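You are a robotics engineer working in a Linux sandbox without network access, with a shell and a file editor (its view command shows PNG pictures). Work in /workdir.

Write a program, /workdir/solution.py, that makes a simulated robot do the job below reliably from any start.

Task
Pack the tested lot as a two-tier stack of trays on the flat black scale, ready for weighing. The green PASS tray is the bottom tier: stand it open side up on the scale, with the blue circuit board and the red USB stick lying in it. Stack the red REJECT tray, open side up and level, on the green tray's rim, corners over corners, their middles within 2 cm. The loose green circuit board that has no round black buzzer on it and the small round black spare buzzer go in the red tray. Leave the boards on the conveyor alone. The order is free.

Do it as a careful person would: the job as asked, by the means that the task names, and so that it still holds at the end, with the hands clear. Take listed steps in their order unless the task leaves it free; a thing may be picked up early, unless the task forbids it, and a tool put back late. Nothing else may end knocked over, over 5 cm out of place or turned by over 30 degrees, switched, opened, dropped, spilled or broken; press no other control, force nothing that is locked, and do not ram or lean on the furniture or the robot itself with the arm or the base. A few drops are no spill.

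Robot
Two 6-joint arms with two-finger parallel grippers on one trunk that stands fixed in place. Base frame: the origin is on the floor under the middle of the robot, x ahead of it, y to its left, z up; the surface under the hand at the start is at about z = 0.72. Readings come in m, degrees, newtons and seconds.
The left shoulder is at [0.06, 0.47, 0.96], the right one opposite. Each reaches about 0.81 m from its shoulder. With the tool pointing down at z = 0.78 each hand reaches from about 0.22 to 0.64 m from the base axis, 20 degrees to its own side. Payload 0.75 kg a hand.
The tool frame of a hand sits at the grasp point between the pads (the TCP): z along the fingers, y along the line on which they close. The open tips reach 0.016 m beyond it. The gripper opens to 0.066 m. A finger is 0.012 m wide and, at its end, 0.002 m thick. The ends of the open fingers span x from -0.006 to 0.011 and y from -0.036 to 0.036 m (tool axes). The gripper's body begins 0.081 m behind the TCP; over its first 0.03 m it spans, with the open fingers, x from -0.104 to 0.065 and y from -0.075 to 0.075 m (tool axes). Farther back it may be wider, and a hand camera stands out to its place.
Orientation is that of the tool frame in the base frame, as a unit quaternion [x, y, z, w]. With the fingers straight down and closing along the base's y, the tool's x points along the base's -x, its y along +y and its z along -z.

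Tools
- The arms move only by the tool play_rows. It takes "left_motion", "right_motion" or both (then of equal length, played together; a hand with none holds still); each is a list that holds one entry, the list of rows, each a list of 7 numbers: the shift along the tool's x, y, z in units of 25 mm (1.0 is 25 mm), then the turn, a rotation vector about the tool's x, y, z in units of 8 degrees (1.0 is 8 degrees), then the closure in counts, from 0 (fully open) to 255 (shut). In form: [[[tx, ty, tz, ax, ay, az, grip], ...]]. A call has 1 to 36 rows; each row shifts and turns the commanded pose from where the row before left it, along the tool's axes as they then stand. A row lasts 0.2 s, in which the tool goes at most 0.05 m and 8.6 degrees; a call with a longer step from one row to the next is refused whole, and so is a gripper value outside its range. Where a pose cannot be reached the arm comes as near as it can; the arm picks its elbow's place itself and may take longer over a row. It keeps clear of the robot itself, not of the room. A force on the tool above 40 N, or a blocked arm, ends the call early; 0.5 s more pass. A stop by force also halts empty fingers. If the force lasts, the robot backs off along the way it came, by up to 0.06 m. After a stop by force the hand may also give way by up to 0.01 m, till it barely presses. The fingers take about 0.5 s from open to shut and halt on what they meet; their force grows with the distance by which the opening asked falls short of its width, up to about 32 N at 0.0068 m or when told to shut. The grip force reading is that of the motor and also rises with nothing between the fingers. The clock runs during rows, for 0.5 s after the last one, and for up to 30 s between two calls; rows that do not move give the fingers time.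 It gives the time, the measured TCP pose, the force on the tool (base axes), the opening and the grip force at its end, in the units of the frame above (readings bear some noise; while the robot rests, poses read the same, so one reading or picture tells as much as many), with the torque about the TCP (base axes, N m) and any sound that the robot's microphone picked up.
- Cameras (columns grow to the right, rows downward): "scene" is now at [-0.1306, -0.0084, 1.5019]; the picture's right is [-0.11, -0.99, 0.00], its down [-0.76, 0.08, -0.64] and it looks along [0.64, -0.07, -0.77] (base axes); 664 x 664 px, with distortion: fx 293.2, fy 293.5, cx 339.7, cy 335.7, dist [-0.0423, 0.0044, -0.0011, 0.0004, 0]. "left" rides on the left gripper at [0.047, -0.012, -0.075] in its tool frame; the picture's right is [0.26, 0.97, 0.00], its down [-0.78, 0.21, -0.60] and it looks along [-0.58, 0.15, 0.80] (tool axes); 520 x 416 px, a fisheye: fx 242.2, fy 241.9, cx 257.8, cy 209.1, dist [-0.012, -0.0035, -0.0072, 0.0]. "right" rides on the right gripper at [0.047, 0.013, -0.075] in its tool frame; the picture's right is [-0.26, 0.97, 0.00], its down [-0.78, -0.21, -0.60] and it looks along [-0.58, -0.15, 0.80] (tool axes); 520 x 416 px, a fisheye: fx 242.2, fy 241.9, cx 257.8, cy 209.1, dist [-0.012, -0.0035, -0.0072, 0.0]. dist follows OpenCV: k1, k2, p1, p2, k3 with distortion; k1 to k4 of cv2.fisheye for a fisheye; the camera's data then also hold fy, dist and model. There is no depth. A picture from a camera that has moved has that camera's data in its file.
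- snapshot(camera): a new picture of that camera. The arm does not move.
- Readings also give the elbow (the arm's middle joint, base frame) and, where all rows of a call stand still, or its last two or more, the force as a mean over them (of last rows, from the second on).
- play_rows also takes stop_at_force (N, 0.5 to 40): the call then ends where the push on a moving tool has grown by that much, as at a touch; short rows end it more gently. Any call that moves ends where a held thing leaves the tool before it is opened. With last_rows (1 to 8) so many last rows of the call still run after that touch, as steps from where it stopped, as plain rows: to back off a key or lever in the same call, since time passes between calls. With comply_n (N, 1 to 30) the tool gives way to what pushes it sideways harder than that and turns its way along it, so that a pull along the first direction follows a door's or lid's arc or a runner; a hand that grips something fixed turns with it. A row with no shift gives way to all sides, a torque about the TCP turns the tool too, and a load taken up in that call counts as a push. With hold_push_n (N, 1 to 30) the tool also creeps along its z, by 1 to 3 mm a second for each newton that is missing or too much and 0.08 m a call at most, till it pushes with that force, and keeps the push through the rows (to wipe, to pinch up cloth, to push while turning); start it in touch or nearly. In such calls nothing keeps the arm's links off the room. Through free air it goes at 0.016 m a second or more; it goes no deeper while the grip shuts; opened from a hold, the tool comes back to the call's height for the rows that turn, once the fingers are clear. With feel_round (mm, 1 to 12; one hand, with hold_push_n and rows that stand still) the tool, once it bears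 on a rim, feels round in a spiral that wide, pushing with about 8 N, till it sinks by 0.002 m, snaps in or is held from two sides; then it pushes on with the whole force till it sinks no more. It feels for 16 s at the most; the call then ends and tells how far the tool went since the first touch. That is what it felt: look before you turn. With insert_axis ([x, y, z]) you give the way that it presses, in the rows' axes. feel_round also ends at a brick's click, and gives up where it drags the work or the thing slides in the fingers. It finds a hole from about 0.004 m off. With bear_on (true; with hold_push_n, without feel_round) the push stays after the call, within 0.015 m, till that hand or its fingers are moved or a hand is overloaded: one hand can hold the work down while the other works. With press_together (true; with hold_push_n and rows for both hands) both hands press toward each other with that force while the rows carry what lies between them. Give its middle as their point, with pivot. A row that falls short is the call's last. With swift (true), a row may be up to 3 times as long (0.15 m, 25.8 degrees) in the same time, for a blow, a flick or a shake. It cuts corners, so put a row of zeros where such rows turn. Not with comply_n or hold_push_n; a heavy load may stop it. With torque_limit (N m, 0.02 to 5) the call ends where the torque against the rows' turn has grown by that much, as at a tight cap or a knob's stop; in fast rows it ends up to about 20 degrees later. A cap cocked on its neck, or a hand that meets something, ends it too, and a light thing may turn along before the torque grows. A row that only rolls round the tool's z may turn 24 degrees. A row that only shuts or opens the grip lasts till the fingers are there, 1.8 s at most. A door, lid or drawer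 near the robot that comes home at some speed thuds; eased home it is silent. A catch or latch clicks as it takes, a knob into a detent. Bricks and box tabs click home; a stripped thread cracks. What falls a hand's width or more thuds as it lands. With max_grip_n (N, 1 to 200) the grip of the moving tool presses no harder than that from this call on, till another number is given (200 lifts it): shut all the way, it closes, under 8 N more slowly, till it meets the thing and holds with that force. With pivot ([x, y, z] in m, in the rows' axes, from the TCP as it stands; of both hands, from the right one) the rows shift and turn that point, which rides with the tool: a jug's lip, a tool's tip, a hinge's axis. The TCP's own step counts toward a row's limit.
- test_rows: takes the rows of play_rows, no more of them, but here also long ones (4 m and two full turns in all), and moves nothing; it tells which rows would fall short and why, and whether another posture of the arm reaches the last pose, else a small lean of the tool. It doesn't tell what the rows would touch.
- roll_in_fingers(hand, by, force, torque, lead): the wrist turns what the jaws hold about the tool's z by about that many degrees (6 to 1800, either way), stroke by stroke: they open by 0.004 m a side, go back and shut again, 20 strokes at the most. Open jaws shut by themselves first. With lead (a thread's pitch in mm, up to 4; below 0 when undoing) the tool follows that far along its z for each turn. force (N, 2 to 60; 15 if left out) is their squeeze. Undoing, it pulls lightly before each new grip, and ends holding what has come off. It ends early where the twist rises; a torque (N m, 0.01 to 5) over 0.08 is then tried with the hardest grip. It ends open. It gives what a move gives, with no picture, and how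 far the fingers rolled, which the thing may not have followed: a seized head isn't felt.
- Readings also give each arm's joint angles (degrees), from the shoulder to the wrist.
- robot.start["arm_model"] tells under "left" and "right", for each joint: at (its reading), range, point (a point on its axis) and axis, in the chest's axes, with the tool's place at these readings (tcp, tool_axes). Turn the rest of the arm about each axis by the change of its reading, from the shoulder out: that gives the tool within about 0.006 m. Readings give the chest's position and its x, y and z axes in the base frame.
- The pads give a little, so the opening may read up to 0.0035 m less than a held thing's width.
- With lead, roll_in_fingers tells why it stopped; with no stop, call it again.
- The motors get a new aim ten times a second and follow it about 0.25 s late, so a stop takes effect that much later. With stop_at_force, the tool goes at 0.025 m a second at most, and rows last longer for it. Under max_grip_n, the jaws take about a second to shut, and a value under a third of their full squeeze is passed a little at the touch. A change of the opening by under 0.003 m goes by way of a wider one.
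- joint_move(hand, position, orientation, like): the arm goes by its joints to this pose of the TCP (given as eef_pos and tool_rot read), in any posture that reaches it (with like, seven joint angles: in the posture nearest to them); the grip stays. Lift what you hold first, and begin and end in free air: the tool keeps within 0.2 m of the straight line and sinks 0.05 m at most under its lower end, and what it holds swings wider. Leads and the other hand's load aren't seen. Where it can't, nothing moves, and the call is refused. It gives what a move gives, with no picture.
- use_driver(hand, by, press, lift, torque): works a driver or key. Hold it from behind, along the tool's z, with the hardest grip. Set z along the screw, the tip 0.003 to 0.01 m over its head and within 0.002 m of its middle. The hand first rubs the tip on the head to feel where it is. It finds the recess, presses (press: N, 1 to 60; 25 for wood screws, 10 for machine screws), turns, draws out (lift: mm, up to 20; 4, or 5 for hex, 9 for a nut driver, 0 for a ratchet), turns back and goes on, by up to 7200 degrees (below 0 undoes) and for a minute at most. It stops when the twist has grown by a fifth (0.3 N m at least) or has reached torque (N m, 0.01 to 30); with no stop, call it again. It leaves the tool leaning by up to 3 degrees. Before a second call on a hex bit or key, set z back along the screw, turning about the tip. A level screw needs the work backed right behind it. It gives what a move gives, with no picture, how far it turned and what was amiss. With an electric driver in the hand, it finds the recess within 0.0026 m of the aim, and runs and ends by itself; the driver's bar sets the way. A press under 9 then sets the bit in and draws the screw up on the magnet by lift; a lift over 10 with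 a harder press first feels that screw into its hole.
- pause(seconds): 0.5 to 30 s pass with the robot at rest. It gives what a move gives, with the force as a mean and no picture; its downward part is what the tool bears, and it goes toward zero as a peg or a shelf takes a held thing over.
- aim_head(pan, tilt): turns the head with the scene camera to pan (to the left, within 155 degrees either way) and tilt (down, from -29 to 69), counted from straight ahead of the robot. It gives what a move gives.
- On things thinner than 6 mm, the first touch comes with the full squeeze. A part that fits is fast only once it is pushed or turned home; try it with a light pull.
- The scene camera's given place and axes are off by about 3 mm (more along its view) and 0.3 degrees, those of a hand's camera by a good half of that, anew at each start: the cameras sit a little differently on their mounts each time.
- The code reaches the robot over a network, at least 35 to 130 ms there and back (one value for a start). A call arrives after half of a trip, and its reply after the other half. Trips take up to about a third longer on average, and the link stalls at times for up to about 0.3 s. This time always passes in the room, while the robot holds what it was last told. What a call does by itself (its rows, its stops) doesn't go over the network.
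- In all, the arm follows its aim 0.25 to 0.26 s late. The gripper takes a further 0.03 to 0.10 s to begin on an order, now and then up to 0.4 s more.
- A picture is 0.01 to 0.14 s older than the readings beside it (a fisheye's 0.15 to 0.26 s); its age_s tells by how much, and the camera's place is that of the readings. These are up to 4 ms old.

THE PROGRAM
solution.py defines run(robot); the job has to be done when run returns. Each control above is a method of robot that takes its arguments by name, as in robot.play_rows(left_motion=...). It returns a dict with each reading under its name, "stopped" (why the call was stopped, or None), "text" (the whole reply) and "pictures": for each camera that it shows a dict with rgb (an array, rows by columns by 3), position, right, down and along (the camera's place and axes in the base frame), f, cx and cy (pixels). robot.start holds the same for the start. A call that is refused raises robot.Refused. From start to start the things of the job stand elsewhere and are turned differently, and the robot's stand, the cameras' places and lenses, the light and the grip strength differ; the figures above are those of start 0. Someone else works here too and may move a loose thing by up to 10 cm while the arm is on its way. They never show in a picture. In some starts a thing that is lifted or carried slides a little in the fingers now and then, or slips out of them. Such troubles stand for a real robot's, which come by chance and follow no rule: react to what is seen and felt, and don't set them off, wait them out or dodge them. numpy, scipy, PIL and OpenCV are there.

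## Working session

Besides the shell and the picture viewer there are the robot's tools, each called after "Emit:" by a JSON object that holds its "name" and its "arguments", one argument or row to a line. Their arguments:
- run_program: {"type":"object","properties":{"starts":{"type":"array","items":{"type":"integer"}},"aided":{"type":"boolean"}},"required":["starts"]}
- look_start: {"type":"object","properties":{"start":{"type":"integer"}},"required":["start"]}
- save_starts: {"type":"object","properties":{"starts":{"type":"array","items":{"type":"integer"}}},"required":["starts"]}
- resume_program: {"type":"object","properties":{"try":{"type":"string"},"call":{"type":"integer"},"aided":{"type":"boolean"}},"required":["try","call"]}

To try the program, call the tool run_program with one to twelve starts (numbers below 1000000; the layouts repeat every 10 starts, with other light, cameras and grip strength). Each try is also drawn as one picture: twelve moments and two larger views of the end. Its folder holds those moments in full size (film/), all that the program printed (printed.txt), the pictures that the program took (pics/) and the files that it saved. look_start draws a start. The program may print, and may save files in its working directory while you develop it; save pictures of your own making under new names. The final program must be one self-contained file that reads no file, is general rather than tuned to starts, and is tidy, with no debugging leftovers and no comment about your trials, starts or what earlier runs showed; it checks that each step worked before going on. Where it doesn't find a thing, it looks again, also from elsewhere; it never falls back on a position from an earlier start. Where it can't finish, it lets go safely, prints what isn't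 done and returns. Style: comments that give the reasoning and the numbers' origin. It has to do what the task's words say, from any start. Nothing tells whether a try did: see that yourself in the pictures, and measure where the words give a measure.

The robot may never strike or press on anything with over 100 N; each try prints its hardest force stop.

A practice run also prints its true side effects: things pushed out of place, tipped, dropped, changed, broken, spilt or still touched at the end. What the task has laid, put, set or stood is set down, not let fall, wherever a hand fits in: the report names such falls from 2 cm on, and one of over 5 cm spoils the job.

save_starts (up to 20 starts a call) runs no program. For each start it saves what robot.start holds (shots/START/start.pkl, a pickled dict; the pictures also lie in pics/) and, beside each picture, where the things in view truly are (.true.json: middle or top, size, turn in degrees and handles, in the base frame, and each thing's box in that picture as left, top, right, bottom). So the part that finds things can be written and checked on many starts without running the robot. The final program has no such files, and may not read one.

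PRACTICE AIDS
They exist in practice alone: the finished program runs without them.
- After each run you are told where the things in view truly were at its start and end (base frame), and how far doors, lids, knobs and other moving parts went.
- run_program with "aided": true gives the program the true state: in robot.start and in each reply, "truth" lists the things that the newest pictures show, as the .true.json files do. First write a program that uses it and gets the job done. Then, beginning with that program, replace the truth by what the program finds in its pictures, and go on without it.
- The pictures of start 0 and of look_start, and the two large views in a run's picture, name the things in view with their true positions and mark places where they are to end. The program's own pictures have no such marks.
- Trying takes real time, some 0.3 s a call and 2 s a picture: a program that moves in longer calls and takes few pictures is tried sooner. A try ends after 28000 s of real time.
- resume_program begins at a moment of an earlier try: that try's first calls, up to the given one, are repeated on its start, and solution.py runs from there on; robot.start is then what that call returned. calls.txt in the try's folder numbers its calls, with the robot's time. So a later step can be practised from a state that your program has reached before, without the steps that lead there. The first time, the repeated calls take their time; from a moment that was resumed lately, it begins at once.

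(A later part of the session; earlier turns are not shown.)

```bash
cd /workdir && cat src/p5_bench.py && cat src/p3_vision.py
```

```text
# ---------------------------------------------------------------- what stands where

# Boxes to keep out of. The robot's stand differs by 5 cm ahead and sideways, so each box is drawn
# where its fixture comes nearest.
STAND_PLAY = 0.05
DECK = ((-0.2, -0.7, 0.0), (0.18, 0.7, 0.855))       # what the robot's shoulders stand on
FRAME = ((0.22, -0.62, 0.0), (0.75, -0.51, 1.11))    # the guard at the bench's right end
POST = ((0.63, -0.62, 0.0), (0.75, -0.51, 1.40))     # its far post
CONVEYOR = ((0.65, -0.55, 0.0), (0.72, 0.27, 0.815))
MACHINE = ((0.70, -0.55, 0.0), (1.00, 0.90, 0.93))   # the test station behind the conveyor
PANEL = ((0.52, 0.225, 0.0), (0.75, 0.80, 0.80))     # the controls, with their buttons
FIXTURES = [DECK, FRAME, POST, CONVEYOR, MACHINE, PANEL]
# The bench between these. The boards with a buzzer ride on the conveyor, which is left out of the
# search, so the green board that is found here is the loose one.
BENCH_MIDDLE, BENCH_SPAN = (0.45, 0.04), (0.22, 0.53)
# How far a hand's camera and the scene camera may disagree about a place. The scene camera is off
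# by up to 10 mm on the bench, and a hand by up to 15 mm (measured). A tilt of the hand that has
# not been taken out adds as much again: 6 degrees (given) over the 0.25 m from which it looks.
LEVEL_ERROR, TILTED_ERROR = 25 * MM, 50 * MM


class Bench:
    """What is known of the things, and how pictures bring it up to date."""

    def __init__(self):
        self.scale = Scale("scale", "dark", (220, 170, 18, 0, 18))
        self.green = Tray("green tray", "green", (160, 120, 35, 0, 35))
        self.red = Tray("red tray", "red", (160, 120, 35, 0, 35))
        self.blue = Board("blue board", "blue", (94, 62, 12, 3.5, 5))
        self.board = Board("green board", "green", (94, 62, 12, 3.5, 5))
        # The stick's second shape is that on its narrow side, where it may land after a slip.
        self.stick = Stick("USB stick", "red", (43.5, 18, 9, 2.5, 6.5), (43.5, 9, 18, 2.5, 15.5))
        self.buzzer = Buzzer("buzzer", "dark", (12.6, 12.6, 10, 0, 10))
        self.parts = [self.blue, self.board, self.stick, self.buzzer]
        # Large before small: each is found first, and then kept from passing for those after it.
        self.things = [self.scale, self.green, self.red] + self.parts
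        # Where each thing goes. Of those that are ready, the first in this order is taken.
        self.homes = {self.buzzer: self.red, self.green: self.scale, self.stick: self.green,
                      self.blue: self.green, self.red: self.green, self.board: self.red}
        self.misses = []  # (thing, pose) where the scene camera saw a part and a hand did not get it

    def todo(self):
        return [thing for thing, home in self.homes.items() if thing.holder is not home]

    def ready(self, thing):
        """Whether its home is in place; the red tray, as a lid, also waits for what goes under it.
        Parts that lie where the stack is to be built are packed first, wherever their trays stand."""
        if self.green.holder is None and self.scale.pose is not None:
            loose = [t for t in self.parts if t.holder is None and t.pose is not None]
            on_scale = [t for t in loose if any(self.scale.covers(c, -10 * MM) for c in apply(t.pose, t.corners))]
            if on_scale:
                return thing in on_scale
            # Up to 60 mm behind the scale, the stack would hide the buzzer and be in the hand's way.
            if thing is self.buzzer and thing in loose and self.scale.covers(thing.pose[:3, 3] - (60 * MM, 0, 0)):
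                return True
        first = [self.homes[thing]] + [self.stick, self.blue] * (thing is self.red)
        return not set(first) & set(self.todo())

    def others(self, thing=None):
        """The things whose place is known, but for this one and what it holds."""
        return [t for t in self.things if t.pose is not None and (thing is None or thing not in (t, t.holder))]

    def room(self, thing):
        """What the hand that takes a thing must keep clear of."""
        return Room(t for t in self.others() if t is not thing)

    def spots(self, thing):
        """Where a thing may go, in its home's frame."""
        home = self.homes[thing]
        if thing is self.green:
            # The pan's middle lies 18 mm beyond the scale's, away from the tare button. 12 mm is
            # well on the pan and spares the arms some reach.
            far = np.sign(home.pose[0, 0])
            return [flat(far * 12 * MM, 0, home.size[2], yaw) for yaw in (np.pi / 2, -np.pi / 2)]
        if thing is self.red:
            return [flat(0, 0, home.size[2], yaw) for yaw in (0, np.pi)]

        # A tray takes a board and a small part, each at its own end of the 154 x 114 mm floor.
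        mate = next(t for t in self.parts if self.homes[t] is home and t is not thing)
        end = np.sign(mate.seat[0, 3]) if mate.holder is home else 0
        if isinstance(thing, Board):
            # As near the middle as 9 mm from its mate allows, and at least 7 mm from the wall.
            xs = (-23 * MM, 23 * MM)
            if end:
                near = (end * apply(mate.seat, mate.rim[0])[:, 0]).min()
                xs = [-end * np.clip(thing.size[0] / 2 + 9 * MM - near, 0, 23 * MM)]
            return [flat(x, 0, WALL, yaw) for x in xs for yaw in (0, np.pi)]
        # The right end if both are free, as far from the wall as leaves the board its room.
        end = -end or -np.sign(home.pose[1, 0])
        x, turns = (44, (90, -90)) if thing is self.stick else (41, range(0, 360, 30))
        return [flat(end * x * MM, y * MM, WALL, yaw * DEG) for y in (0, -12, 12) for yaw in turns]

    def masked(self, view, thing):
        """The view, without what other things hide or could pass off as this one."""
        masked = copy.copy(view)
        masked.blockers = list(view.blockers)
        if isinstance(thing, (Stick, Buzzer)):
            # The panel has small red and black buttons.
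            masked.blockers.append((np.eye(4), Solid(box(*PANEL), 15 * MM)))
        for other in self.others(thing):
            if other in self.parts and self.things.index(other) > self.things.index(thing):
                continue
            if other in self.parts or other.colour == thing.colour:
                # All of it, unless it is in the tier below the one that is looked into.
                if not (thing.holder is self.red and other.pose[2, 3] < self.red.pose[2, 3] - 10 * MM):
                    masked.blockers.append((other.pose, Solid(other.corners, 4 * MM)))
            elif isinstance(other, Tray) and not (thing.aslant or other is thing.holder or thing is self.red):
                # Only its walls, and not for what may stand on them or is known to lie between them.
                masked.blockers += [(other.pose, Solid(box(*wall), 1 * MM)) for wall in other.blocks()]
        return masked

    def floor(self, thing, eye, point):
        """The height at which a thing stands that is seen from eye in the direction of point: in or
        on a tray, on the scale or on the bench. A part that seems less than 20 mm in on a top more
        likely lies beside it; a tray that seems 20 mm out is too wide to stand beside it."""
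        for holder in (self.red, self.green, self.scale):
            if holder.pose is None or self.things.index(holder) >= self.things.index(thing):
                continue
            inside = isinstance(holder, Tray) and thing in self.parts
            z = holder.pose[2, 3] + (WALL if inside else holder.size[2])
            middle = eye + (point - eye) * (z + thing.outline_z.mean() - eye[2]) / (point[2] - eye[2])
            if holder.covers(middle, 0 if inside else -20 * MM if thing in self.parts else 20 * MM):
                return z
        return TABLE

    def floor_under(self, thing, point):
        return self.floor(thing, point + (0, 0, 1), point)

    def floors(self, thing, point):
        """The heights at which a thing may have come to lie near a point; a large one also on a rim."""
        near = point + np.array(list(itertools.product((-0.09, 0, 0.09), (-0.09, 0, 0.09), [0])))
        rims = {tray.pose[2, 3] + tray.size[2] for tray in self.others(thing)
                if thing.aslant and isinstance(tray, Tray) and tray.covers(point, 0.06)}
        return rims | {self.floor_under(thing, p) for p in near}

    def spot(self, view, thing, middle, span, base, sigma):
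        """The best fit of a thing in a view, on whatever it stands; None if there is none."""
        view = self.masked(view, thing)
        for fit in find(view, thing, middle, span, base, sigma):
            point = apply(fit.pose, (0, 0, thing.outline_z.mean()))
            z = self.floor(thing, view.place[:3, 3], point)
            if abs(z - base) > 10 * MM and not thing.aslant:
                fit = (find(view, thing, point[:2], (0.06, 0.06), z, sigma) + [fit])[0]
            # What the scene camera sees where a hand has twice got nothing is something else.
            if sigma is HAND_SIGMA or sum(t is thing and apart(T, fit.pose) < 15 * MM for t, T in self.misses) < 2:
                return fit
        return None

    def refit(self, view, thing, guess, sigma=HAND_SIGMA, least=0.6):
        """The thing's pose close to a guess, from a view that may show only a part of it; of a
        tray, the share least of what shows has to fit. The guess itself if too little is in view
        to tell; None if the thing is not there."""
        view, tray, enough = self.masked(view, thing), isinstance(thing, Tray), min(len(thing.rim[0]) / 4, 15)
        fit = fit_outline(view, thing, guess if tray else search_near(view, thing, guess, 10 * MM)[1], sigma)
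        if fit.shown < enough:
            return guess
        # A label's edge can pass for a wall's, and two walls fit at any height. So unless all of a tray
        # fits, it is sought as far round, up and down as a hand may be off, and its colour decides.
        if tray and fit.share < 0.95:
            starts = [raised(guess, dz) for dz in np.arange(-30, 31, 10) * MM if abs(dz) < 6 * sigma[2]]
            others = [fit_outline(view, thing, search_near(view, thing, T, TILTED_ERROR)[1], sigma) for T in starts]
            fit = max([fit] + [other for other in others if other.share > 0.8 and other.count >= enough],
                      key=lambda fit: search_near(view, thing, fit.pose, 0, [0])[0] * fit.share ** 2
                      / (1 + ((fit.pose - guess)[2, 3] / TILTED_ERROR) ** 2))
        return fit.pose if fit.share > (least if tray else thing.least) else None

    def stands(self, view):
        """Whether the scene camera shows the stack where a hand left it; its place is noted anew.
        Only a strip of the green tray shows; 16 mm leaves that some error within the task's 20 mm."""
        green, red = self.green, self.red
        T = self.refit(view, red, red.pose, SCENE_SIGMA)
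        if T is None or apart(T, red.pose) > TILTED_ERROR:
            return False
        view, below = copy.copy(view), levelled(T @ inv(red.seat), green.pose[2, 3])
        view.blockers = view.blockers + [(T, Solid(red.corners))]
        if apart(T, search_near(view, green, below, 40 * MM, [0])[1]) > 16 * MM:
            return False
        green.put(below, green.holder)
        return True

    def survey(self, view):
        """Find the scale, the trays and all that is not yet packed in the scene camera's view.
        What is astray is left to the hands' cameras, which can tell a slant."""
        # The fixtures are masked where they are farthest, so as to hide nothing on the bench.
        view.blockers = [(pose((STAND_PLAY, STAND_PLAY * (fixture is PANEL), 0)), Solid(box(*fixture)))
                         for fixture in (CONVEYOR, MACHINE, PANEL)]
        scale, green, red = self.scale, self.green, self.red
        if red.holder is green and not self.stands(view):
            red.lose()
        covered = red.holder is green or (red.astray and green.pose is not None and green.covers(red.pose[:3, 3], 0.08))
        for thing in self.things:
            if thing in self.parts:
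                hidden = thing.holder is not None
            else:
                hidden = covered or (thing is scale and green.astray)
            if hidden or thing.astray:
                continue
            fit = self.spot(view, thing, BENCH_MIDDLE, BENCH_SPAN, TABLE, SCENE_SIGMA)
            # A tray on the scale hides its far edge, and a fit may then slide by 20 mm along the
            # rest. So the scale keeps its place, unless it shows well somewhere else.
            if thing is scale and scale.pose is not None and fit is not None and (
                    apart(fit.pose, scale.pose) < 30 * MM or fit.score < 2 * scale.faint):
                continue
            if fit is not None:
                thing.put(thing.turned_like(levelled(fit.pose), thing.pose), thing.holder)
            elif thing.pose is not None and thing in self.parts:
                thing.lose()
        if scale.pose is None or green.pose is None or green.astray or (covered and green.holder is scale):
            return
        # Within these bounds the green tray rests firmly on the pan, clear of the tare button.
        off = minus(green.pose, scale.pose @ self.spots(green)[0])
        square = np.linalg.norm(off[:3]) < 12 * MM and abs(wrap(off[5], np.pi)) < 8 * DEG
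        green.put(green.pose, scale if square else None)

    def sight(self, view, thing, middle):
        """The best fit of a thing round a point in a hand's view; None if there is none.
        Someone may have moved it by 10 cm (given), and the hand's error comes on top of that."""
        lost = thing.astray or thing.pose is None
        shapes, bases = (thing.shapes, self.floors(thing, middle)) if lost else ([thing.shape], [middle[2]])
        best, lies = None, thing.shape
        for shape, base in itertools.product(shapes, bases):
            thing.take_shape(shape)
            fit = self.spot(view, thing, middle[:2], (0.13, 0.13), base, HAND_SIGMA)
            if fit is not None and (best is None or fit.score > best.score):
                best, lies = fit, shape
        thing.take_shape(lies)
        return best

    def see(self, arm, thing, view):
        """Look for a thing round where it should be, and tell whether it is there.
        A clear view of a tray corrects the hand's pose; any other view corrects the thing's."""
        before = thing.pose
        fit = self.sight(view, thing, before[:3, 3])
        if fit is None:
            return False
        T = thing.turned_like(fit.pose, before)
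        # An uncorrected hand may be off by 6 degrees and more (given), a corrected one by about 2.
        level = tilt_of(T) < (4 if thing.aslant else 9) * DEG
        sure = fit.share > 0.85 and fit.spread[3:5].max() < 2 * DEG
        if isinstance(thing, Tray) and level and sure and not thing.astray:
            # The tray is level, so the tilt that shows is the camera's and is taken out about the camera.
< truncated lines 244-254 >
...    T = levelled(T)
        thing.put(T, thing.holder)
        if thing.astray and isinstance(thing, Board):
            thing.note_side(view)
        return True

    def lies_in(self, arm, thing, view):
        """Whether the view shows a part down in its tray, with every corner between the walls and
        under the rim; it is noted either way. One that is already packed may also be out of sight."""
        home, packed = self.homes[thing], thing.holder is not None
        thing.put(thing.pose, home)
        if self.see(arm, thing, view):
            corners = apply(thing.seat, thing.corners)
            inside = (np.abs(corners) < home.size * (0.5, 0.5, 1) + (4 * MM, 4 * MM, 0)).all()
        else:
            inside = packed and self.masked(view, thing).shows(apply(thing.pose, thing.corners)).mean() < 0.6
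        if inside:
            thing.seat, thing.astray = levelled(thing.seat, WALL), False
        else:
            thing.lose()
        return inside


# ---------------------------------------------------------------- pictures

# Tints (see View.map) from which on a colour may be, and surely is, what the pixel shows. The
# upper one is about half of what the palest thing of that colour has; grey has 0, give or take
# its grain. Dark is counted from the surroundings, since the light is uneven.
SURELY = {"red": (12, 40), "green": (6, 22), "blue": (8, 30), "dark": (-15, 65)}
COARSE_TURNS = np.arange(0, 180, 15) * DEG
FINE_TURNS = np.array([0, -5, 5, -10, 10, -15, 15]) * DEG
# How far a fit may stray from its guess in x, y, z and about these axes. The scene camera is right
# to 0.3 degrees (given), so there a thing stays level at its height; a hand's camera is off by
# 2 to 6 degrees (given), and a dropped thing may lean any way.
SCENE_SIGMA = np.array([10 * MM, 10 * MM, 0.1 * MM, 0.1 * DEG, 0.1 * DEG, 5 * DEG])
HAND_SIGMA = np.array([10 * MM, 10 * MM, 6 * MM, 3 * DEG, 3 * DEG, 5 * DEG])
LOOSE_SIGMA = np.array([10 * MM, 10 * MM, 12 * MM, 10 * DEG, 10 * DEG, 8 * DEG])


def finger_solids(gap, margin):
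    """The fingers in the tool frame, each a wedge on a block; corners in mm, as their camera shows them."""
    wedge = [(-7, 0, 18), (8, 0, 18), (-7, 3, 18), (8, 3, 18), (21, 5, -39), (21, 23, -39),
             (-28, 7, -58), (-28, 28, -58)]
    block = box((-22, 6, -85), (27, 30, -40))
    return [Solid((np.array(part) * MM + (0, gap / 2, 0)) * (1, side, 1), margin)
            for part in (wedge, block) for side in (-1, 1)]


def white_balance(picture):
    """Gains that make the grey of the bench read 160, so that tints mean the same in every camera and light."""
    pixels = picture["rgb"].reshape(-1, 3).astype(float)
    level = pixels.mean(1)
    grey = (level > 70) & (level < 235) & (np.ptp(pixels, axis=1) < 0.2 * level)
    return 160 / np.median(pixels[grey], axis=0) if grey.sum() > 1000 else np.ones(3)


class View:
    """One picture with its lens, its place and what stands in its way (pairs of a pose and a Solid)."""

    def __init__(self, picture, gain=None, place=None):
        self.lens = picture
        axes = np.column_stack([picture[k] for k in ("right", "down", "along")])
        self.place = pose(picture["position"], orthonormal(axes)) if place is None else place
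        self.blockers = []
        self.rgb = picture["rgb"].astype(np.float32)
        if gain is not None:
            self.rgb *= np.float32(gain)
        self.maps = {}

    def within(self, T):
        """The same view, with places counted in the frame T."""
        view, back = copy.copy(self), inv(T)
        view.place, view.blockers = back @ self.place, [(back @ place, solid) for place, solid in self.blockers]
        return view

    def project(self, points):
        """Pixels of points, by OpenCV's two lens models. Their polynomials fold back far outside
        the picture, so the angle from the axis is capped just beyond the picture's corners."""
        x, y, z = np.moveaxis(apply(inv(self.place), points), -1, 0)
        lens, k = self.lens, self.lens["dist"]
        r = np.hypot(x, y) + 1e-12
        angle = np.arctan2(r, z)
        if lens["model"] == "fisheye":
            a2 = np.minimum(angle, 1.3) ** 2
            s = angle * (1 + a2 * (k[0] + a2 * (k[1] + a2 * (k[2] + a2 * k[3])))) / r
            u, v = x * s, y * s
        else:
            s = np.tan(np.minimum(angle, 1.1)) / r
            a, b = x * s, y * s
            r2 = a * a + b * b
            s = 1 + r2 * (k[0] + r2 * (k[1] + r2 * k[4]))
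            u = a * s + 2 * k[2] * a * b + k[3] * (r2 + 2 * a * a)
            v = b * s + k[2] * (r2 + 2 * b * b) + 2 * k[3] * a * b
        return np.stack([lens["f"] * u + lens["cx"], lens["fy"] * v + lens["cy"]], -1)

    def shows(self, points):
        """Which points lie in the picture, outside a fisheye's dark corners, and are not hidden."""
        uv = self.project(points)
        h, w = self.rgb.shape[:2]
        ok = (uv > 3).all(-1) & (uv < (w - 4, h - 4)).all(-1)
        if self.lens["model"] == "fisheye":
            ok &= np.linalg.norm(uv - (self.lens["cx"], self.lens["cy"]), axis=-1) < 0.48 * w
        for place, solid in self.blockers:
            back = inv(place)
            ok[ok] = ~solid.hides(apply(back, self.place[:3, 3]), apply(back, points[ok]))
        return ok

    def map(self, colour):
        """The tint of each pixel: by how much a colour outweighs the others. Dark is taken as a
        logarithm, so that it steps alike in light and in shade, and any colour counts against it."""
        if colour not in self.maps:
            r, g, b = np.moveaxis(self.rgb, -1, 0)
            if colour == "red":
                tint = r - np.maximum(g, b)
            elif colour == "green":
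                tint = np.minimum(g - r, 1.3 * (g - b))
            elif colour == "blue":
                tint = b - (r + g) / 2
            else:
                tint = -50 * np.log(self.rgb.max(-1) + 0.7 * np.ptp(self.rgb, axis=-1) + 10)
            self.maps[colour] = tint
        return self.maps[colour]

    def likeness(self, colour, points, seen):
        """How surely, from 0 to 1, a grid of points shows a colour."""
        (low, high), uv = SURELY[colour], self.project(points)
        tint, weight = self.sample(self.map(colour), uv), 1
        if colour == "dark" and seen.any():
            # The lighter third of what is in view is the ground; the red tray's shaded floor is not black.
            tint -= np.percentile(tint[seen], 35)
            weight = np.clip((60 - self.sample(self.map("red"), uv)) / 35, 0, 1)
        return np.clip((tint - low) / (high - low), 0, 1) * weight

    @staticmethod
    def sample(image, uv):
        uv = uv.astype(np.float32)
        return cv2.remap(image, uv[..., 0], uv[..., 1], cv2.INTER_LINEAR, borderMode=cv2.BORDER_REPLICATE)


def search(view, thing, middle, span, base, cell, yaws):
    """The three likeliest places (score, pose) of a thing that stands level at the height base.

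    The picture is laid flat on the thing's plane, where its size is known, and matched with its
    stencil: a place scores by the colour inside, less the colour in the ring and its unevenness."""
    z, eye = base + thing.outline_z.mean(), view.place[:3, 3]
    yaws = yaws[:1] if isinstance(thing, Buzzer) else yaws
    # The ring has to lie beyond the blur, which is about two pixels.
    ring = max(thing.ring, 2.2 * np.linalg.norm(np.r_[middle, z] - eye) / view.lens["f"])
    stencils = [thing.stencil(yaw, eye - np.r_[middle, base], cell, ring) for yaw in yaws]
    n = len(stencils[0][0]) // 2
    xs, ys = (m + cell * np.arange(-k - n, k + n + 1) for m, k in zip(middle, np.ceil(span / cell)))
    grid = np.stack(np.meshgrid(xs, ys, [z], indexing="ij"), -1)[:, :, 0]
    valid = np.float32(view.shows(grid))
    image = view.likeness(thing.colour, grid, valid > 0) * valid
    shape = [fft.next_fast_len(k, True) for k in valid.shape]
    spectra = fft.rfft2(np.stack([valid, image, image ** 2]), shape)

    def means(mask, layers):
        product = spectra[:layers] * fft.rfft2(mask / mask.sum(), shape).conj()
        return fft.irfft2(product, shape)[:, :len(xs) - 2 * n, :len(ys) - 2 * n]

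    scores = []
    for inside, outside in stencils:
        (shown, colour), (free, around, square) = means(inside, 2), means(outside, 3)
        around, square = around / np.maximum(free, 0.05), square / np.maximum(free, 0.05)
        spread = np.sqrt(np.maximum(square - around ** 2, 0))
        # Up to 40 % of the inside may be hidden, as by the fingers, at no loss.
        contrast = colour / np.maximum(shown, 0.6) - around - thing.fussy * spread
        scores.append(contrast * np.minimum(free / thing.bare, 1))
    best, centres, places = np.max(scores, axis=0), grid[n:-n, n:-n, :2], []
    for _ in range(3):
        at = np.unravel_index(best.argmax(), best.shape)
        places.append((best[at], flat(*centres[at], base, yaws[np.argmax([s[at] for s in scores])])))
        best[np.linalg.norm(centres - centres[at], axis=-1) < thing.size[0]] = -1
    return places


def search_near(view, thing, T, span, yaws=FINE_TURNS):
    """The likeliest place (score, pose) within span of T, in the plane of T."""
    score, step = search(view.within(T), thing, np.zeros(2), np.full(2, span), 0, thing.cell, yaws)[0]
    return score, T @ step


def find_edges(view, thing, T, reach):
    """Search across the visible outline, up to reach pixels, for where the thing's colour ends.
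    Gives the outline's points, the ways across it, the pixels found and their weights."""
    eye = apply(inv(T), view.place[:3, 3])
    points, normals = thing.outline(eye)
    seen = view.shows(apply(T, points))
    for part in thing.parts:
        seen &= ~part.hides(eye, points)
    points, normals = points[seen], normals[seen]
    if len(points) < 4:
        return None
    tangents = np.cross((0, 0, 1), normals)
    uv, ahead, out = (view.project(apply(T, points + d * MM)) for d in (0, tangents, normals))
    along = (ahead - uv) / np.linalg.norm(ahead - uv, axis=1, keepdims=True)
    across = along[:, ::-1] * (1, -1)
    across *= np.sign(((out - uv) * across).sum(1, keepdims=True))

    # Profiles in half pixels, averaged over four pixels along the edge against the grain.
    steps = np.arange(-reach - 3, reach + 3.1, 0.5)
    lines = uv[:, None] + across[:, None] * steps[:, None]
    profile = np.mean([view.sample(view.map(thing.colour), lines + along[:, None] * s)
                       for s in (-1.5, -0.5, 0.5, 1.5)], axis=0)
    # The slope of a Gaussian one pixel wide, scaled to tell the height of a step.
    taps = np.arange(-6, 7)
    kernel = -taps * np.exp(-taps ** 2 / 8.0)
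    fall = cv2.filter2D(profile, -1, np.float32(kernel / kernel[:6].sum())[None])[:, 5:-5]
    steps = steps[5:-5]

    # The steepest fall wins, a near one before a far one; a parabola places it between the samples.
    peak = (fall[:, 1:-1] >= fall[:, :-2]) & (fall[:, 1:-1] >= fall[:, 2:])
    best = 1 + np.argmax(peak * fall[:, 1:-1] * (1 - 0.5 * (steps[1:-1] / reach) ** 2), axis=1)
    rows = np.arange(len(points))
    a, b, c = fall[rows, best - 1], fall[rows, best], fall[rows, best + 1]
    offset = steps[best] + 0.25 * np.clip((a - c) / np.minimum(a - 2 * b + c, -1e-6), -1, 1)
    # A fall of 4 is no more than grain; from 12 on it counts in full.
    weight = np.clip((b - 4) / 8, 0, 1) * peak[rows, best - 1]
    return points, across, uv + across * offset[:, None], weight


class Fit:
    """A pose with its standard deviations, and how many of the outline's visible points lie on edges."""

    def __init__(self, T=None, good=(), spread=None):
        self.pose, self.spread, self.score = T, spread, 0.0
        self.shown, self.count = len(good), int(np.sum(good))
        self.share = self.count / max(self.shown, 1)


def fit_outline(view, thing, guess, sigma):
    """The pose near guess at which the thing's outline lies on the edges of its colour.

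    Gauss-Newton with robust weights. The search for edges narrows from the thing's slack to 2.5
    pixels, the width of a blurred edge; a point within half of that lies on its edge."""
    T, prior = guess, np.diag(1 / np.square(sigma))
    pixels = thing.slack * view.lens["f"] / np.linalg.norm(guess[:3, 3] - view.place[:3, 3])
    for reach in np.geomspace(max(pixels, 2.5), 2.5, 5):
        edges = find_edges(view, thing, T, reach)
        if edges is None:
            return Fit()
        points, across, found, weight = edges

        def misfit(U):
            return ((view.project(apply(U, points)) - found) * across).sum(1)

        for scale in np.geomspace(reach / 2, max(reach / 6, 0.5), 4):
            r = misfit(T)
            J = np.column_stack([(misfit(plus(T, d)) - r) / 1e-5 for d in np.eye(6) * 1e-5])
            w = weight / (1 + (r / scale) ** 2) ** 2 / (2 * scale) ** 2
            H = J.T @ (J * w[:, None]) + prior
            T = plus(T, -np.linalg.solve(H, J.T @ (w * r) + prior @ minus(T, guess)))
    return Fit(T, (np.abs(misfit(T)) < 1.2) & (weight > 0.3), np.sqrt(np.diag(np.linalg.inv(H))))


def propped(view, thing, T):
    """Poses that look much like the level pose T, of a thing that leans with one side on another.
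    The tilts are those of a tray or board that rests on the scale's edge or on a rim."""
    sight = view.place[:3, 3] - T[:3, 3]
    for tilt, axis in itertools.product(np.array([12, -12, 28, -28]) * DEG, np.eye(3)[:2]):
        U = T @ pose(R=turn(*axis * tilt))
        yield pose(sight / sight[2] * (T[2, 3] - apply(U, thing.corners)[:, 2].min())) @ U


def find(view, thing, middle, span, base, sigma):
    """Fits of the thing within span of middle, the likeliest first.

    Its last pose and the peaks of a coarse search are each refined; a peak also crosswise, since a
    partly hidden thing matches either way. A fit at the last pose counts half as much again."""
    known = [] if thing.pose is None else [thing.pose if thing.aslant else levelled(thing.pose, base)]
    peaks = search(view, thing, np.array(middle), np.array(span), base, 2 * thing.cell, COARSE_TURNS)
    guesses = known + [T @ flat(0, 0, 0, yaw) for score, T in peaks if score > 0.03 for yaw in (0, np.pi / 2)]
    if thing.aslant:
        sigma, guesses = LOOSE_SIGMA, guesses[:3] + [U for T in guesses[1:3] for U in propped(view, thing, T)]
    fits = []
    for guess in guesses:
        score, near = search_near(view, thing, guess, 10 * thing.cell)
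        fit = max((fit_outline(view, thing, T, sigma) for T in (near, guess)), key=lambda fit: fit.count * fit.share)
        if thing.aslant and fit.share > thing.least:
            score = search_near(view, thing, fit.pose, 0, [0])[0]
        fit.score = score * thing.trust(fit)
        if fit.score > thing.faint and fit.share > thing.least:
            fits.append(fit)
    return sorted(fits, key=lambda fit: -fit.score * (1 + 0.5 * any(apart(fit.pose, K) < 25 * MM for K in known)))
```

```bash
cd /workdir && cat src/p1_geometry.py && cat src/p2_things.py && cat src/p6_plan.py
```

```text
"""Packs the tested lot as a two-tier stack of trays on the scale.

The stack is built from the bottom up: green tray onto the scale, USB stick and blue board into
it, red tray onto its rim, buzzer and green board into that. So both trays are carried empty, and
the scale, in the middle of the bench, is a place that either arm reaches.

The scene camera tells where things stand, and all places are counted in its frame. The hands lie
millimetres and degrees from where their motors say, so before each grip the hand's camera looks
into a tray: a large, level outline at a known place, which gives the hand's true pose. Heights
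are found by touch. The trays have 3 mm walls and no lip, so the free hand's camera watches the
rims while the red tray is set down.

The bench is surveyed anew after every step, and whatever is not in its place is done again. That
also covers a thing that someone has moved or that has slipped out of the fingers.

Numbers marked "given" are from the robot's description or the task. The sizes of the things and
fixtures, their colours and the joints' lag are measured on this equipment. Lengths are in metres
and angles in radians; poses are 4 x 4 matrices.
"""

import collections
import contextlib
import copy
import itertools

import cv2
import numpy as np
from scipy import fft
from scipy.spatial import ConvexHull
from scipy.spatial.transform import Rotation

MM = 0.001
DEG = np.pi / 180


class Trouble(Exception):
    """A step did not work. The job frees the hands, looks at the bench again and goes on."""


# ---------------------------------------------------------------- geometry

def pose(p=(0, 0, 0), R=None):
    T = np.eye(4)
    T[:3, 3] = p
    if R is not None:
        T[:3, :3] = R
    return T


def turn(x=0.0, y=0.0, z=0.0):
    """Rotation matrix of a rotation vector."""
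    return cv2.Rodrigues(np.array([x, y, z], float))[0]


def flat(x, y, z, yaw=0.0):
    """A level pose."""
    return pose((x, y, z), turn(z=yaw))


def raised(T, dz):
    return pose((0, 0, dz)) @ T


def inv(T):
    return pose(-T[:3, :3].T @ T[:3, 3], T[:3, :3].T)


def apply(T, points):
    return np.asarray(points, float) @ T[:3, :3].T + T[:3, 3]


def minus(A, B):
    """Shift and turn (six numbers, base axes) that take pose B to pose A."""
    return np.r_[A[:3, 3] - B[:3, 3], Rotation.from_matrix(A[:3, :3] @ B[:3, :3].T).as_rotvec()]


def plus(T, d):
    """The inverse of minus: T, shifted and turned by d."""
    return pose(T[:3, 3] + d[:3], turn(*d[3:]) @ T[:3, :3])


def yaw_of(T):
    return np.arctan2(T[1, 0], T[0, 0])


def tilt_of(T):
    return np.arccos(np.clip(T[2, 2], -1, 1))


def levelled(T, z=None):
    """T without its tilt, and at the height z if that is given."""
    return flat(T[0, 3], T[1, 3], T[2, 3] if z is None else z, yaw_of(T))


def wrap(angle, period=2 * np.pi):
    return (angle + period / 2) % period - period / 2


def apart(A, B):
    """The distance between two poses, seen from above."""
    return np.linalg.norm(A[:2, 3] - B[:2, 3])


def between(some, others):
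    """The least gap between two sets of balls (x, y, z, radius)."""
    return (np.linalg.norm(some[:, None, :3] - others[:, :3], axis=-1) - some[:, None, 3] - others[:, 3]).min()


def orthonormal(M):
    """The rotation nearest to M; axes are reported with few digits."""
    u, _, vt = np.linalg.svd(np.asarray(M, float))
    return u @ vt


def box(low, high):
    """The eight corners of a box, from low to high."""
    return np.array(list(itertools.product(*zip(low, high))), float)


class Solid:
    """A convex body, to ask what it hides from a camera."""

    def __init__(self, corners, margin=0.0):
        self.corners = corners
        planes = np.unique(ConvexHull(corners).equations.round(6), axis=0)
        self.normals, self.offsets = planes[:, :3], planes[:, 3] - margin

    def hides(self, eye, points):
        """A line of sight is cut if it is behind all faces at once before it gets to its point."""
        start = self.normals @ eye + self.offsets
        rate = self.normals @ (points - eye).T
        t = -start[:, None] / np.where(np.abs(rate) < 1e-9, 1e-9, rate)
        enter = np.where(rate < 0, t, 0).max(0)
        leave = np.where(rate >= 0, t, 1).min(0)
        return enter < np.minimum(leave, 1)


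# ---------------------------------------------------------------- things

TABLE = 0.72        # the bench's top (given)
WALL = 3 * MM       # a tray's walls and floor
FULL_GAP = 66 * MM  # the open gripper (given)
# With the fingers straight down an arm ends short of the scale. Each step of lean gains 24 mm,
# as the wrist lies 0.2 m behind the fingers.
LEANS = np.array([0, 7, -7, 14, -14, 21, -21, 28, -28, 35, -35, 42]) * DEG


def down(yaw=0.0, lean=0.0, roll=0.0):
    """Tool axes with the fingers down. The tool's x (the camera's side) points to yaw; a positive
    lean tips the hand over to that side, a positive roll to the right of it."""
    return turn(z=yaw) @ turn(x=roll) @ turn(y=lean) @ np.diag([1.0, -1.0, -1.0])


def pinch(point, yaw, lean, roll=0.0):
    """The hand's pose when the lowest corner of its finger tips is level with point. The tips lie
    16 mm beyond the TCP (given); their corners lie 7 mm either side of x = 1 mm."""
    tips = pose(np.add(point, (0, 0, 7 * MM * abs(np.sin(lean)))), down(yaw, lean, roll))
    return tips @ pose((-1 * MM, 0, -16 * MM))


class Thing:
    """A thing of the job. Its frame: middle of the underside, x along its length, z up.

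    A shape is its length, width and height in mm, and the two heights at which its near and far
    edges show. Its seat is its pose on its holder (the scale or a tray), or in the base frame if
    it has none; so what is packed goes along with its tray. A thing is astray from when it has
    left the fingers unplanned till it has been set down properly.

    What can be carried also has grips (hand poses in its frame), openings (gaps to come down with,
    the preferred one first) and a thickness (the gaps that can be read while it is held).
    """

    corner = 2 * MM  # the rounded part of a corner, left out of the outline
    pitch = 2 * MM   # between the points of the outline
    cell = 1.5 * MM  # grid of the search, a small part of the thing's width
    ring = 4 * MM    # width of the ring round it, in which its colour should not show
    band = np.inf    # how far in from the outline its colour should show
    slack = 3 * MM   # how far an edge may lie from where the search put it; less than to the next edge
    fussy = 0.5      # how much an uneven ring counts against a place
    bare = 0.4       # the share of the ring that has to be in view for a full score
    faint = 0.15     # the least score that counts as seen; a clear view scores 0.5 to 1
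    least = 0.45     # the least share of the visible outline that has to lie on edges
    parts = ()       # raised parts of another colour

    def __init__(self, name, colour, *shapes):
        self.name, self.colour, self.shapes = name, colour, shapes
        self.holder, self.seat, self.astray = None, None, False
        self.take_shape(shapes[0])

    def take_shape(self, shape):
        self.shape = shape
        self.size, self.outline_z = np.array(shape[:3]) * MM, np.array(shape[3:]) * MM
        self.corners = box(self.size * [-.5, -.5, 0], self.size * [.5, .5, 1])
        self.rim = self.edge()

    @property
    def pose(self):
        """Where it is in the base frame; None if that is not known."""
        if self.holder is None:
            return self.seat
        return None if self.holder.pose is None else self.holder.pose @ self.seat

    @property
    def aslant(self):
        """Whether it may lean on others; the small things are too short to bridge anything."""
        return self.astray and self.size[0] > 60 * MM

    def put(self, T, holder=None):
        self.holder, self.seat = holder, T if holder is None else inv(holder.pose) @ T

    def lose(self, T=None):
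        """Note that it lies somewhere near its last pose, or near T, perhaps on a slant."""
        self.put(self.pose if T is None else T)
        self.astray = True

    def turned_like(self, T, like):
        """An outline does not tell the ends apart: T or T turned end for end, whichever is nearer to like."""
        return T if like is None or T[:3, 0] @ like[:3, 0] >= 0 else T @ flat(0, 0, 0, np.pi)

    def trust(self, fit):
        """What a patch of its colour is worth, by the share of the outline that lies on edges."""
        return fit.share ** 1.5

    def blocks(self):
        """Boxes (low and high corner) that a hand must keep out of."""
        return [(self.corners[0], self.corners[-1])]

    def covers(self, point, margin=0.0):
        return (np.abs(apply(inv(self.pose), point)[:2]) < self.size[:2] / 2 + margin).all()

    def edge(self):
        """Points round its underside, with their outward normals."""
        half = self.size[:2] / 2
        points, normals = [], []
        for axis, sign in itertools.product((0, 1), (-1, 1)):
            n, t = np.eye(3)[axis] * sign, np.eye(3)[1 - axis]
            span = half[1 - axis] - self.corner
            for s in np.linspace(-span, span, int(2 * span / self.pitch) + 2):
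                points.append(n * half[axis] + t * s)
                normals.append(n)
        return np.array(points), np.array(normals)

    def outline(self, eye):
        """Points on the silhouette seen from eye: the foot of the sides that face it, the top of the others."""
        points, normals = self.rim[0].copy(), self.rim[1]
        points[:, 2] = np.where(((eye - points) * normals).sum(1) > 0, *self.outline_z)
        return points, normals

    def stencil(self, yaw, eye, cell, ring):
        """Masks of the silhouette and of a ring round it, as seen on the plane at half its height.
        The blurred strip along the outline belongs to neither."""
        n = int((np.linalg.norm(self.size) * 0.7 + 2 * ring) / cell)

        def drawn(points):
            rays = points @ turn(z=yaw).T - eye
            on_plane = eye[:2] + rays[:, :2] * (self.outline_z.mean() - eye[2]) / rays[:, 2:]
            hull = cv2.convexHull(np.int32(np.round((on_plane[:, ::-1] / cell + n) * 16)))
            return cv2.fillConvexPoly(np.zeros((2 * n + 1, 2 * n + 1), np.uint8), hull, 1, shift=4)

        inside = drawn(np.vstack([self.rim[0] + (0, 0, z) for z in self.outline_z]))
        distance = cv2.distanceTransform(1 - inside, cv2.DIST_L2, 5) * cell
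        around = (distance > ring / 2) & (distance < ring * 1.5)
        depth = (cv2.distanceTransform(inside, cv2.DIST_L2, 5) - 0.5) * cell
        inside &= (depth > ring / 6) & (depth < self.band)
        for part in self.parts:
            inside &= 1 - drawn(part.corners)
        return np.float32(inside), np.float32(around)


class Scale(Thing):
    """Only its border counts, since a tray may cover the rest. Shadows and fixtures are dark
    too, so its outline weighs more than its colour."""

    corner, pitch = 22 * MM, 6 * MM
    cell, ring = 4 * MM, 8 * MM
    slack, band = 12 * MM, 17 * MM
    faint = 0.05

    def trust(self, fit):
        """It is read from the robot's side. A sheen can hide its near end, so that the rest looks
        like a scale that stands crosswise; only a clear view is believed in that."""
        return fit.share ** 3 * (1 if abs(wrap(yaw_of(fit.pose), np.pi)) < 45 * DEG else 0.2)


class Tray(Thing):
    """Too wide for the gripper, so it is pinched by a wall."""

    corner, pitch = 7 * MM, 5 * MM
    cell, ring = 3 * MM, 8 * MM
    slack, band = 15 * MM, 20 * MM
    # The opening leaves 15 mm either side of the wall. The pads give, so a wall reads about 2 mm.
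    openings, thickness = (34 * MM,), (0.5 * MM, 6 * MM)

    def blocks(self):
        low, high = self.corners[0], self.corners[-1]
        return [wall for axis in np.eye(3, dtype=bool)[:2] for wall in
                ((low, np.where(axis, low + WALL, high)), (np.where(axis, high - WALL, low), high))]

    def grips(self):
        """At the middle of a wall, where the weight does not twist it in the pads, with 22 mm of
        wall between them and the tips 10 mm over the floor."""
        for side in range(4):
            out = side * np.pi / 2
            middle = turn(z=out)[:, 0] * (self.size[side % 2] - WALL) / 2 + (0, 0, 13 * MM)
            for camera, lean in itertools.product((-1, 1), LEANS):
                yield pinch(middle, out + camera * np.pi / 2, lean)


class Board(Thing):
    """Its top is 5 mm high and carries two connector rows, 6 mm wide, 25 mm either side of its
    middle. Its whole width leaves the open fingers only 2 mm a side, so it is pinched by a row,
    unless it lies on its face."""

    corner, pitch = 2 * MM, 3 * MM
    cell, ring = 2 * MM, 4 * MM
    slack, faint = 4 * MM, 0.08
    parts = [Solid(box((-38 * MM, s * 22 * MM, 5 * MM), (38 * MM, s * 28 * MM, 12 * MM))) for s in (-1, 1)]
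    overturned = False

    @property
    def openings(self):
        return (FULL_GAP,) if self.overturned else (24 * MM,)

    @property
    def thickness(self):
        return (50 * MM, 63 * MM) if self.overturned else (2.5 * MM, 10 * MM)

    def grips(self):
        """Within 10 mm of a row's middle, as other parts stand near its ends; a hand that leans for
        reach takes its own side of that. The 3 degrees of roll let the inner finger land on the
        board first, so that the outer one closes over the board's edge and not against it."""
        for row, yaw, lean in itertools.product((-1, 1), (0, np.pi), LEANS):
            along = np.cos(yaw) * np.clip(lean / (15 * DEG), -1, 1) * 10 * MM
            if self.overturned:
                yield pinch((0, row * 1 * MM, 0), yaw, lean)
            else:
                yield pinch((along, row * 25 * MM, 5 * MM), yaw, lean, row * np.cos(yaw) * 3 * DEG)

    def note_side(self, view):
        """On the underside the board's own colour shows where the black connectors would."""
        rows = apply(self.pose, np.array([(x, y, 11) for x in np.linspace(-34, 34, 30) for y in (-25, 25)]) * MM)
        seen = view.shows(rows)
        tint = view.sample(view.map(self.colour), view.project(rows)[None])[0]
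        self.overturned = seen.sum() > 10 and np.median(tint[seen]) > 15


class Stick(Thing):
    """Its frame is that of its red body, which is gripped across its width."""

    openings, thickness = (36 * MM, 28 * MM), (6 * MM, 21 * MM)

    def blocks(self):
        """The bare plug stands out by up to 14 mm, at either end for all the outline tells."""
        return [(self.corners[0] - (14 * MM, 0, 0), self.corners[-1] + (14 * MM, 0, 0))]

    def grips(self):
        """A rolled hand gets in beside a wall; it is raised by what its lower finger sinks."""
        for yaw, lean, roll in itertools.product((0, np.pi), LEANS, (0, 12 * DEG, -12 * DEG)):
            yield pinch((0, 0, 14 * MM * abs(roll)), yaw, lean, roll)


class Buzzer(Thing):
    """A dark dot of a few pixels, like any screw or hole; what sets it apart is the bare bench all round."""

    cell, ring = 1 * MM, 4 * MM
    fussy, bare, faint, least = 2.0, 0.8, 0.12, 0.52
    openings, thickness = (30 * MM, 22 * MM), (7 * MM, 15 * MM)

    def grips(self):
        for yaw, lean in itertools.product(np.arange(0, 360, 30) * DEG, LEANS):
            yield pinch((0, 0, 0), yaw, lean)

    def trust(self, fit):
        return 0.5 + 0.5 * fit.share

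    def turned_like(self, T, like):
        return T if like is None else pose(T[:3, 3], like[:3, :3])

    def edge(self):
        angles = np.arange(0, 360, 15) * DEG
        normals = np.column_stack([np.cos(angles), np.sin(angles), 0 * angles])
        return normals * self.size[0] / 2, normals


# ---------------------------------------------------------------- planning
# Costs are squares of a shortfall over its scale, so that about 1 means "worth avoiding".

LOOK_HEIGHT = 90 * MM  # from this far over its grip a part shows whole between the open fingers


class Room:
    """The fixtures and some things as boxes to keep clear of; solid counts a tray's inside too."""

    def __init__(self, things, solid=False):
        boxes = [(np.eye(4), low, high) for low, high in np.array(FIXTURES)]
        for thing in things:
            boxes += [(inv(thing.pose), *b) for b in (Thing.blocks(thing) if solid else thing.blocks())]
        self.back, self.low, self.high = (np.array(column) for column in zip(*boxes))

    def clearance(self, balls):
        """The least gap between the balls and the boxes; below 0 where they overlap."""
        local = np.einsum("bij,pj->pbi", self.back[:, :3, :3], balls[:, :3]) + self.back[:, :3, 3]
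        out = np.maximum(self.low - local, local - self.high)
        distance = np.linalg.norm(np.maximum(out, 0), axis=-1) + np.minimum(out.max(-1), 0)
        return (distance.min(1) - balls[:, 3]).min()


class Plan:
    """Which arm takes a thing, by which grip (the hand in the thing's frame), and to which spot."""

    def __init__(self, arm, thing, grip, opening, home, spot):
        self.arm, self.thing, self.grip, self.opening, self.home, self.spot = arm, thing, grip, opening, home, spot

    @property
    def target(self):
        return self.home.pose @ self.spot

    @property
    def held(self):
        """Where the thing is while the hand holds it."""
        return self.arm.hand @ inv(self.grip)


def awkwardness(arm, T, gap, room, lift):
    """The cost of having the hand at T and at lift over it, and the joint angles at T.
    These are None where it cannot be done."""
    q, over = arm.angles(T), raised(T, lift)
    high = None if q is None else arm.chain.angles(arm.as_read(over), q)
    if high is None:
        return np.inf, None
    balls = arm.balls(T, q, gap)
    fingers, body = balls[balls[:, 3] <= 10 * MM], balls[balls[:, 3] > 10 * MM]
    clear = min(room.clearance(balls), room.clearance(arm.balls(over, high, FULL_GAP)),
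                (body[:, 2] - body[:, 3]).min() - TABLE - 10 * MM)
    # The balls stand out from the body by about 10 mm, and from the fingers by 2 mm.
    if clear < -10 * MM or room.clearance(fingers) < -2 * MM:
        return np.inf, None
    strain = max(arm.chain.strain(arm.as_read(T), q), arm.chain.strain(arm.as_read(over), high))
    return strain + (max(15 * MM - clear, 0) / (5 * MM)) ** 2, q


def make_plan(bench, arms, thing, failed=()):
    """The arm, the grip and the spot that keep farthest from limits and obstacles at both ends;
    None if there are none. Upright grips come first, and grips unlike those that have failed."""
    home, room, picks, plans = bench.homes[thing], bench.room(thing), [], []
    for arm, grip, opening in itertools.product(arms, thing.grips(), thing.openings):
        cost, q = awkwardness(arm, thing.pose @ grip, opening, room, LOOK_HEIGHT)
        if q is not None:
            lean, roll = np.arccos(-grip[2, 2]), abs(grip[2, 1])
            cost += (lean / (14 * DEG)) ** 2 + roll / (3 * DEG) + (thing.openings[0] - opening) / (2 * MM)
            cost += 3 * sum(old is not None and old.arm is arm and old.thing is thing and
                            np.linalg.norm(minus(old.grip, grip)[3:]) < 40 * DEG for old in failed)
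            picks.append((cost, arm, grip, opening, q))

    for cost, arm, grip, opening, q in sorted(picks, key=lambda pick: pick[0]):
        if len(plans) > 5 and cost > sorted(p[0] for p in plans)[5]:
            break  # the far end only adds to a cost, so no later grip gets among the best six
        for spot in bench.spots(thing):
            final = home.pose @ spot @ grip
            # There the fingers are a little open, and come from over a tray's rim.
            extra, end = awkwardness(arm, final, thing.thickness[1] + 4 * MM, room, 70 * MM)
            if thing is bench.red:
                # Held by the wall on its own side, 78 mm out, it leaves the other hand room to watch.
                extra += (78 * MM - (final - home.pose)[1, 3] * np.sign(arm.chain.shoulder[1])) / (15 * MM)
            if end is not None:
                winding = 0.4 * abs(end[5] - q[5]) + 0.1 * abs(q[5])
                plans.append((cost + extra + winding, Plan(arm, thing, grip, opening, home, spot), q))

    ranked = sorted(plans, key=lambda p: p[0])
    return next((plan for _, plan, q in ranked if way(bench, plan, thing.pose, plan.target, q)), None)


def way(bench, plan, start, end, q):
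    """Hand poses that carry a thing from start to over end; None if the arm cannot follow them.
    It goes as low as 20 mm over what lies between allows, so that a slip is only a short fall."""
    arm, thing, grip = plan.arm, plan.thing, plan.grip
    room = Room(bench.others(thing), solid=True)
    under = np.column_stack([thing.rim[0], np.zeros(len(thing.rim[0]))])
    shape = np.vstack([under, [np.r_[apply(grip, b[:3]), b[3]] for b in hand_balls(thing.thickness[1])[:-2]]])
    for long_way in (False, True):  # the wrist's range may only allow the turn the other way round
        path = [levelled(start, TABLE)] + line(levelled(start, TABLE), levelled(end, TABLE), 22 * MM, long_way)
        lifts = np.full(len(path), 38 * MM)  # the least is what clears the scale; 0.12 m clears the stack
        for i, T in enumerate(path):
            while lifts[i] < 0.12 and room.clearance(
                    np.column_stack([apply(raised(T, lifts[i]), shape[:, :3]), shape[:, 3]])) < 20 * MM:
                lifts[i] += 4 * MM
        lifts[0] = max(lifts[0], start[2, 3] - TABLE)
        # The arm trails by a row (given), so a height is kept a step before and after, and then ramps off.
        steps = np.arange(len(path))
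        lifts = (lifts - 18 * MM * np.maximum(np.abs(steps - steps[:, None]) - 1, 0)).max(1)
        path = [raised(T, lift) @ grip for T, lift in zip(path, lifts)]
        path = line(start @ grip, path[0], 12 * MM) + path[1:]
        if arm.chain.follow([arm.as_read(T) for T in path], q) is not None:
            return path
    return None


def vantage(bench, arm, eyes, aim, targets, like=None, beside=None):
    """A hand pose with the camera at one of eyes, best the first, that shows most of the targets.
    The hand stays turned much as in the pose like, and clear of the balls beside."""
    room, best = Room(bench.others(), solid=True), (np.inf, None)
    # The fingers fill the lower part of the picture, so the camera nods to put aim above its middle.
    for eye, spin, nod in itertools.product(eyes, np.arange(0, 360, 20) * DEG, np.array([10, 20, 30]) * DEG):
        along = (aim - eye) / np.linalg.norm(aim - eye)
        right = np.cross(along, (np.cos(spin), np.sin(spin), 0))
        right /= np.linalg.norm(right)
        camera = pose(eye, np.column_stack([right, np.cross(along, right), along]) @ turn(x=-nod))
        T = camera @ inv(arm.mount)
        q = arm.angles(T)
        if q is None:
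            continue
        view, balls = View(arm.lens, place=camera), arm.balls(T, q, FULL_GAP)
        view.blockers = [(T, solid) for solid in finger_solids(FULL_GAP, 5 * MM)]
        # The hand may not be corrected yet, which takes 30 mm off its room.
        clear = min(room.clearance(balls) - 30 * MM, np.inf if beside is None else between(balls, beside))
        cost = (30 * (1 - view.shows(targets).mean()) + np.linalg.norm(eye - eyes[0]) / (10 * MM)
                + arm.chain.strain(arm.as_read(T), q) + 0.3 * abs(q[5]) + (max(40 * MM - clear, 0) / (10 * MM)) ** 2)
        if like is not None:
            cost += np.linalg.norm(minus(T, like)[3:]) / (30 * DEG)
        if clear > 0 and cost < best[0]:
            best = cost, T
    if best[1] is None:
        raise Trouble("the %s hand cannot get a view" % arm.side)
    return best[1]
```

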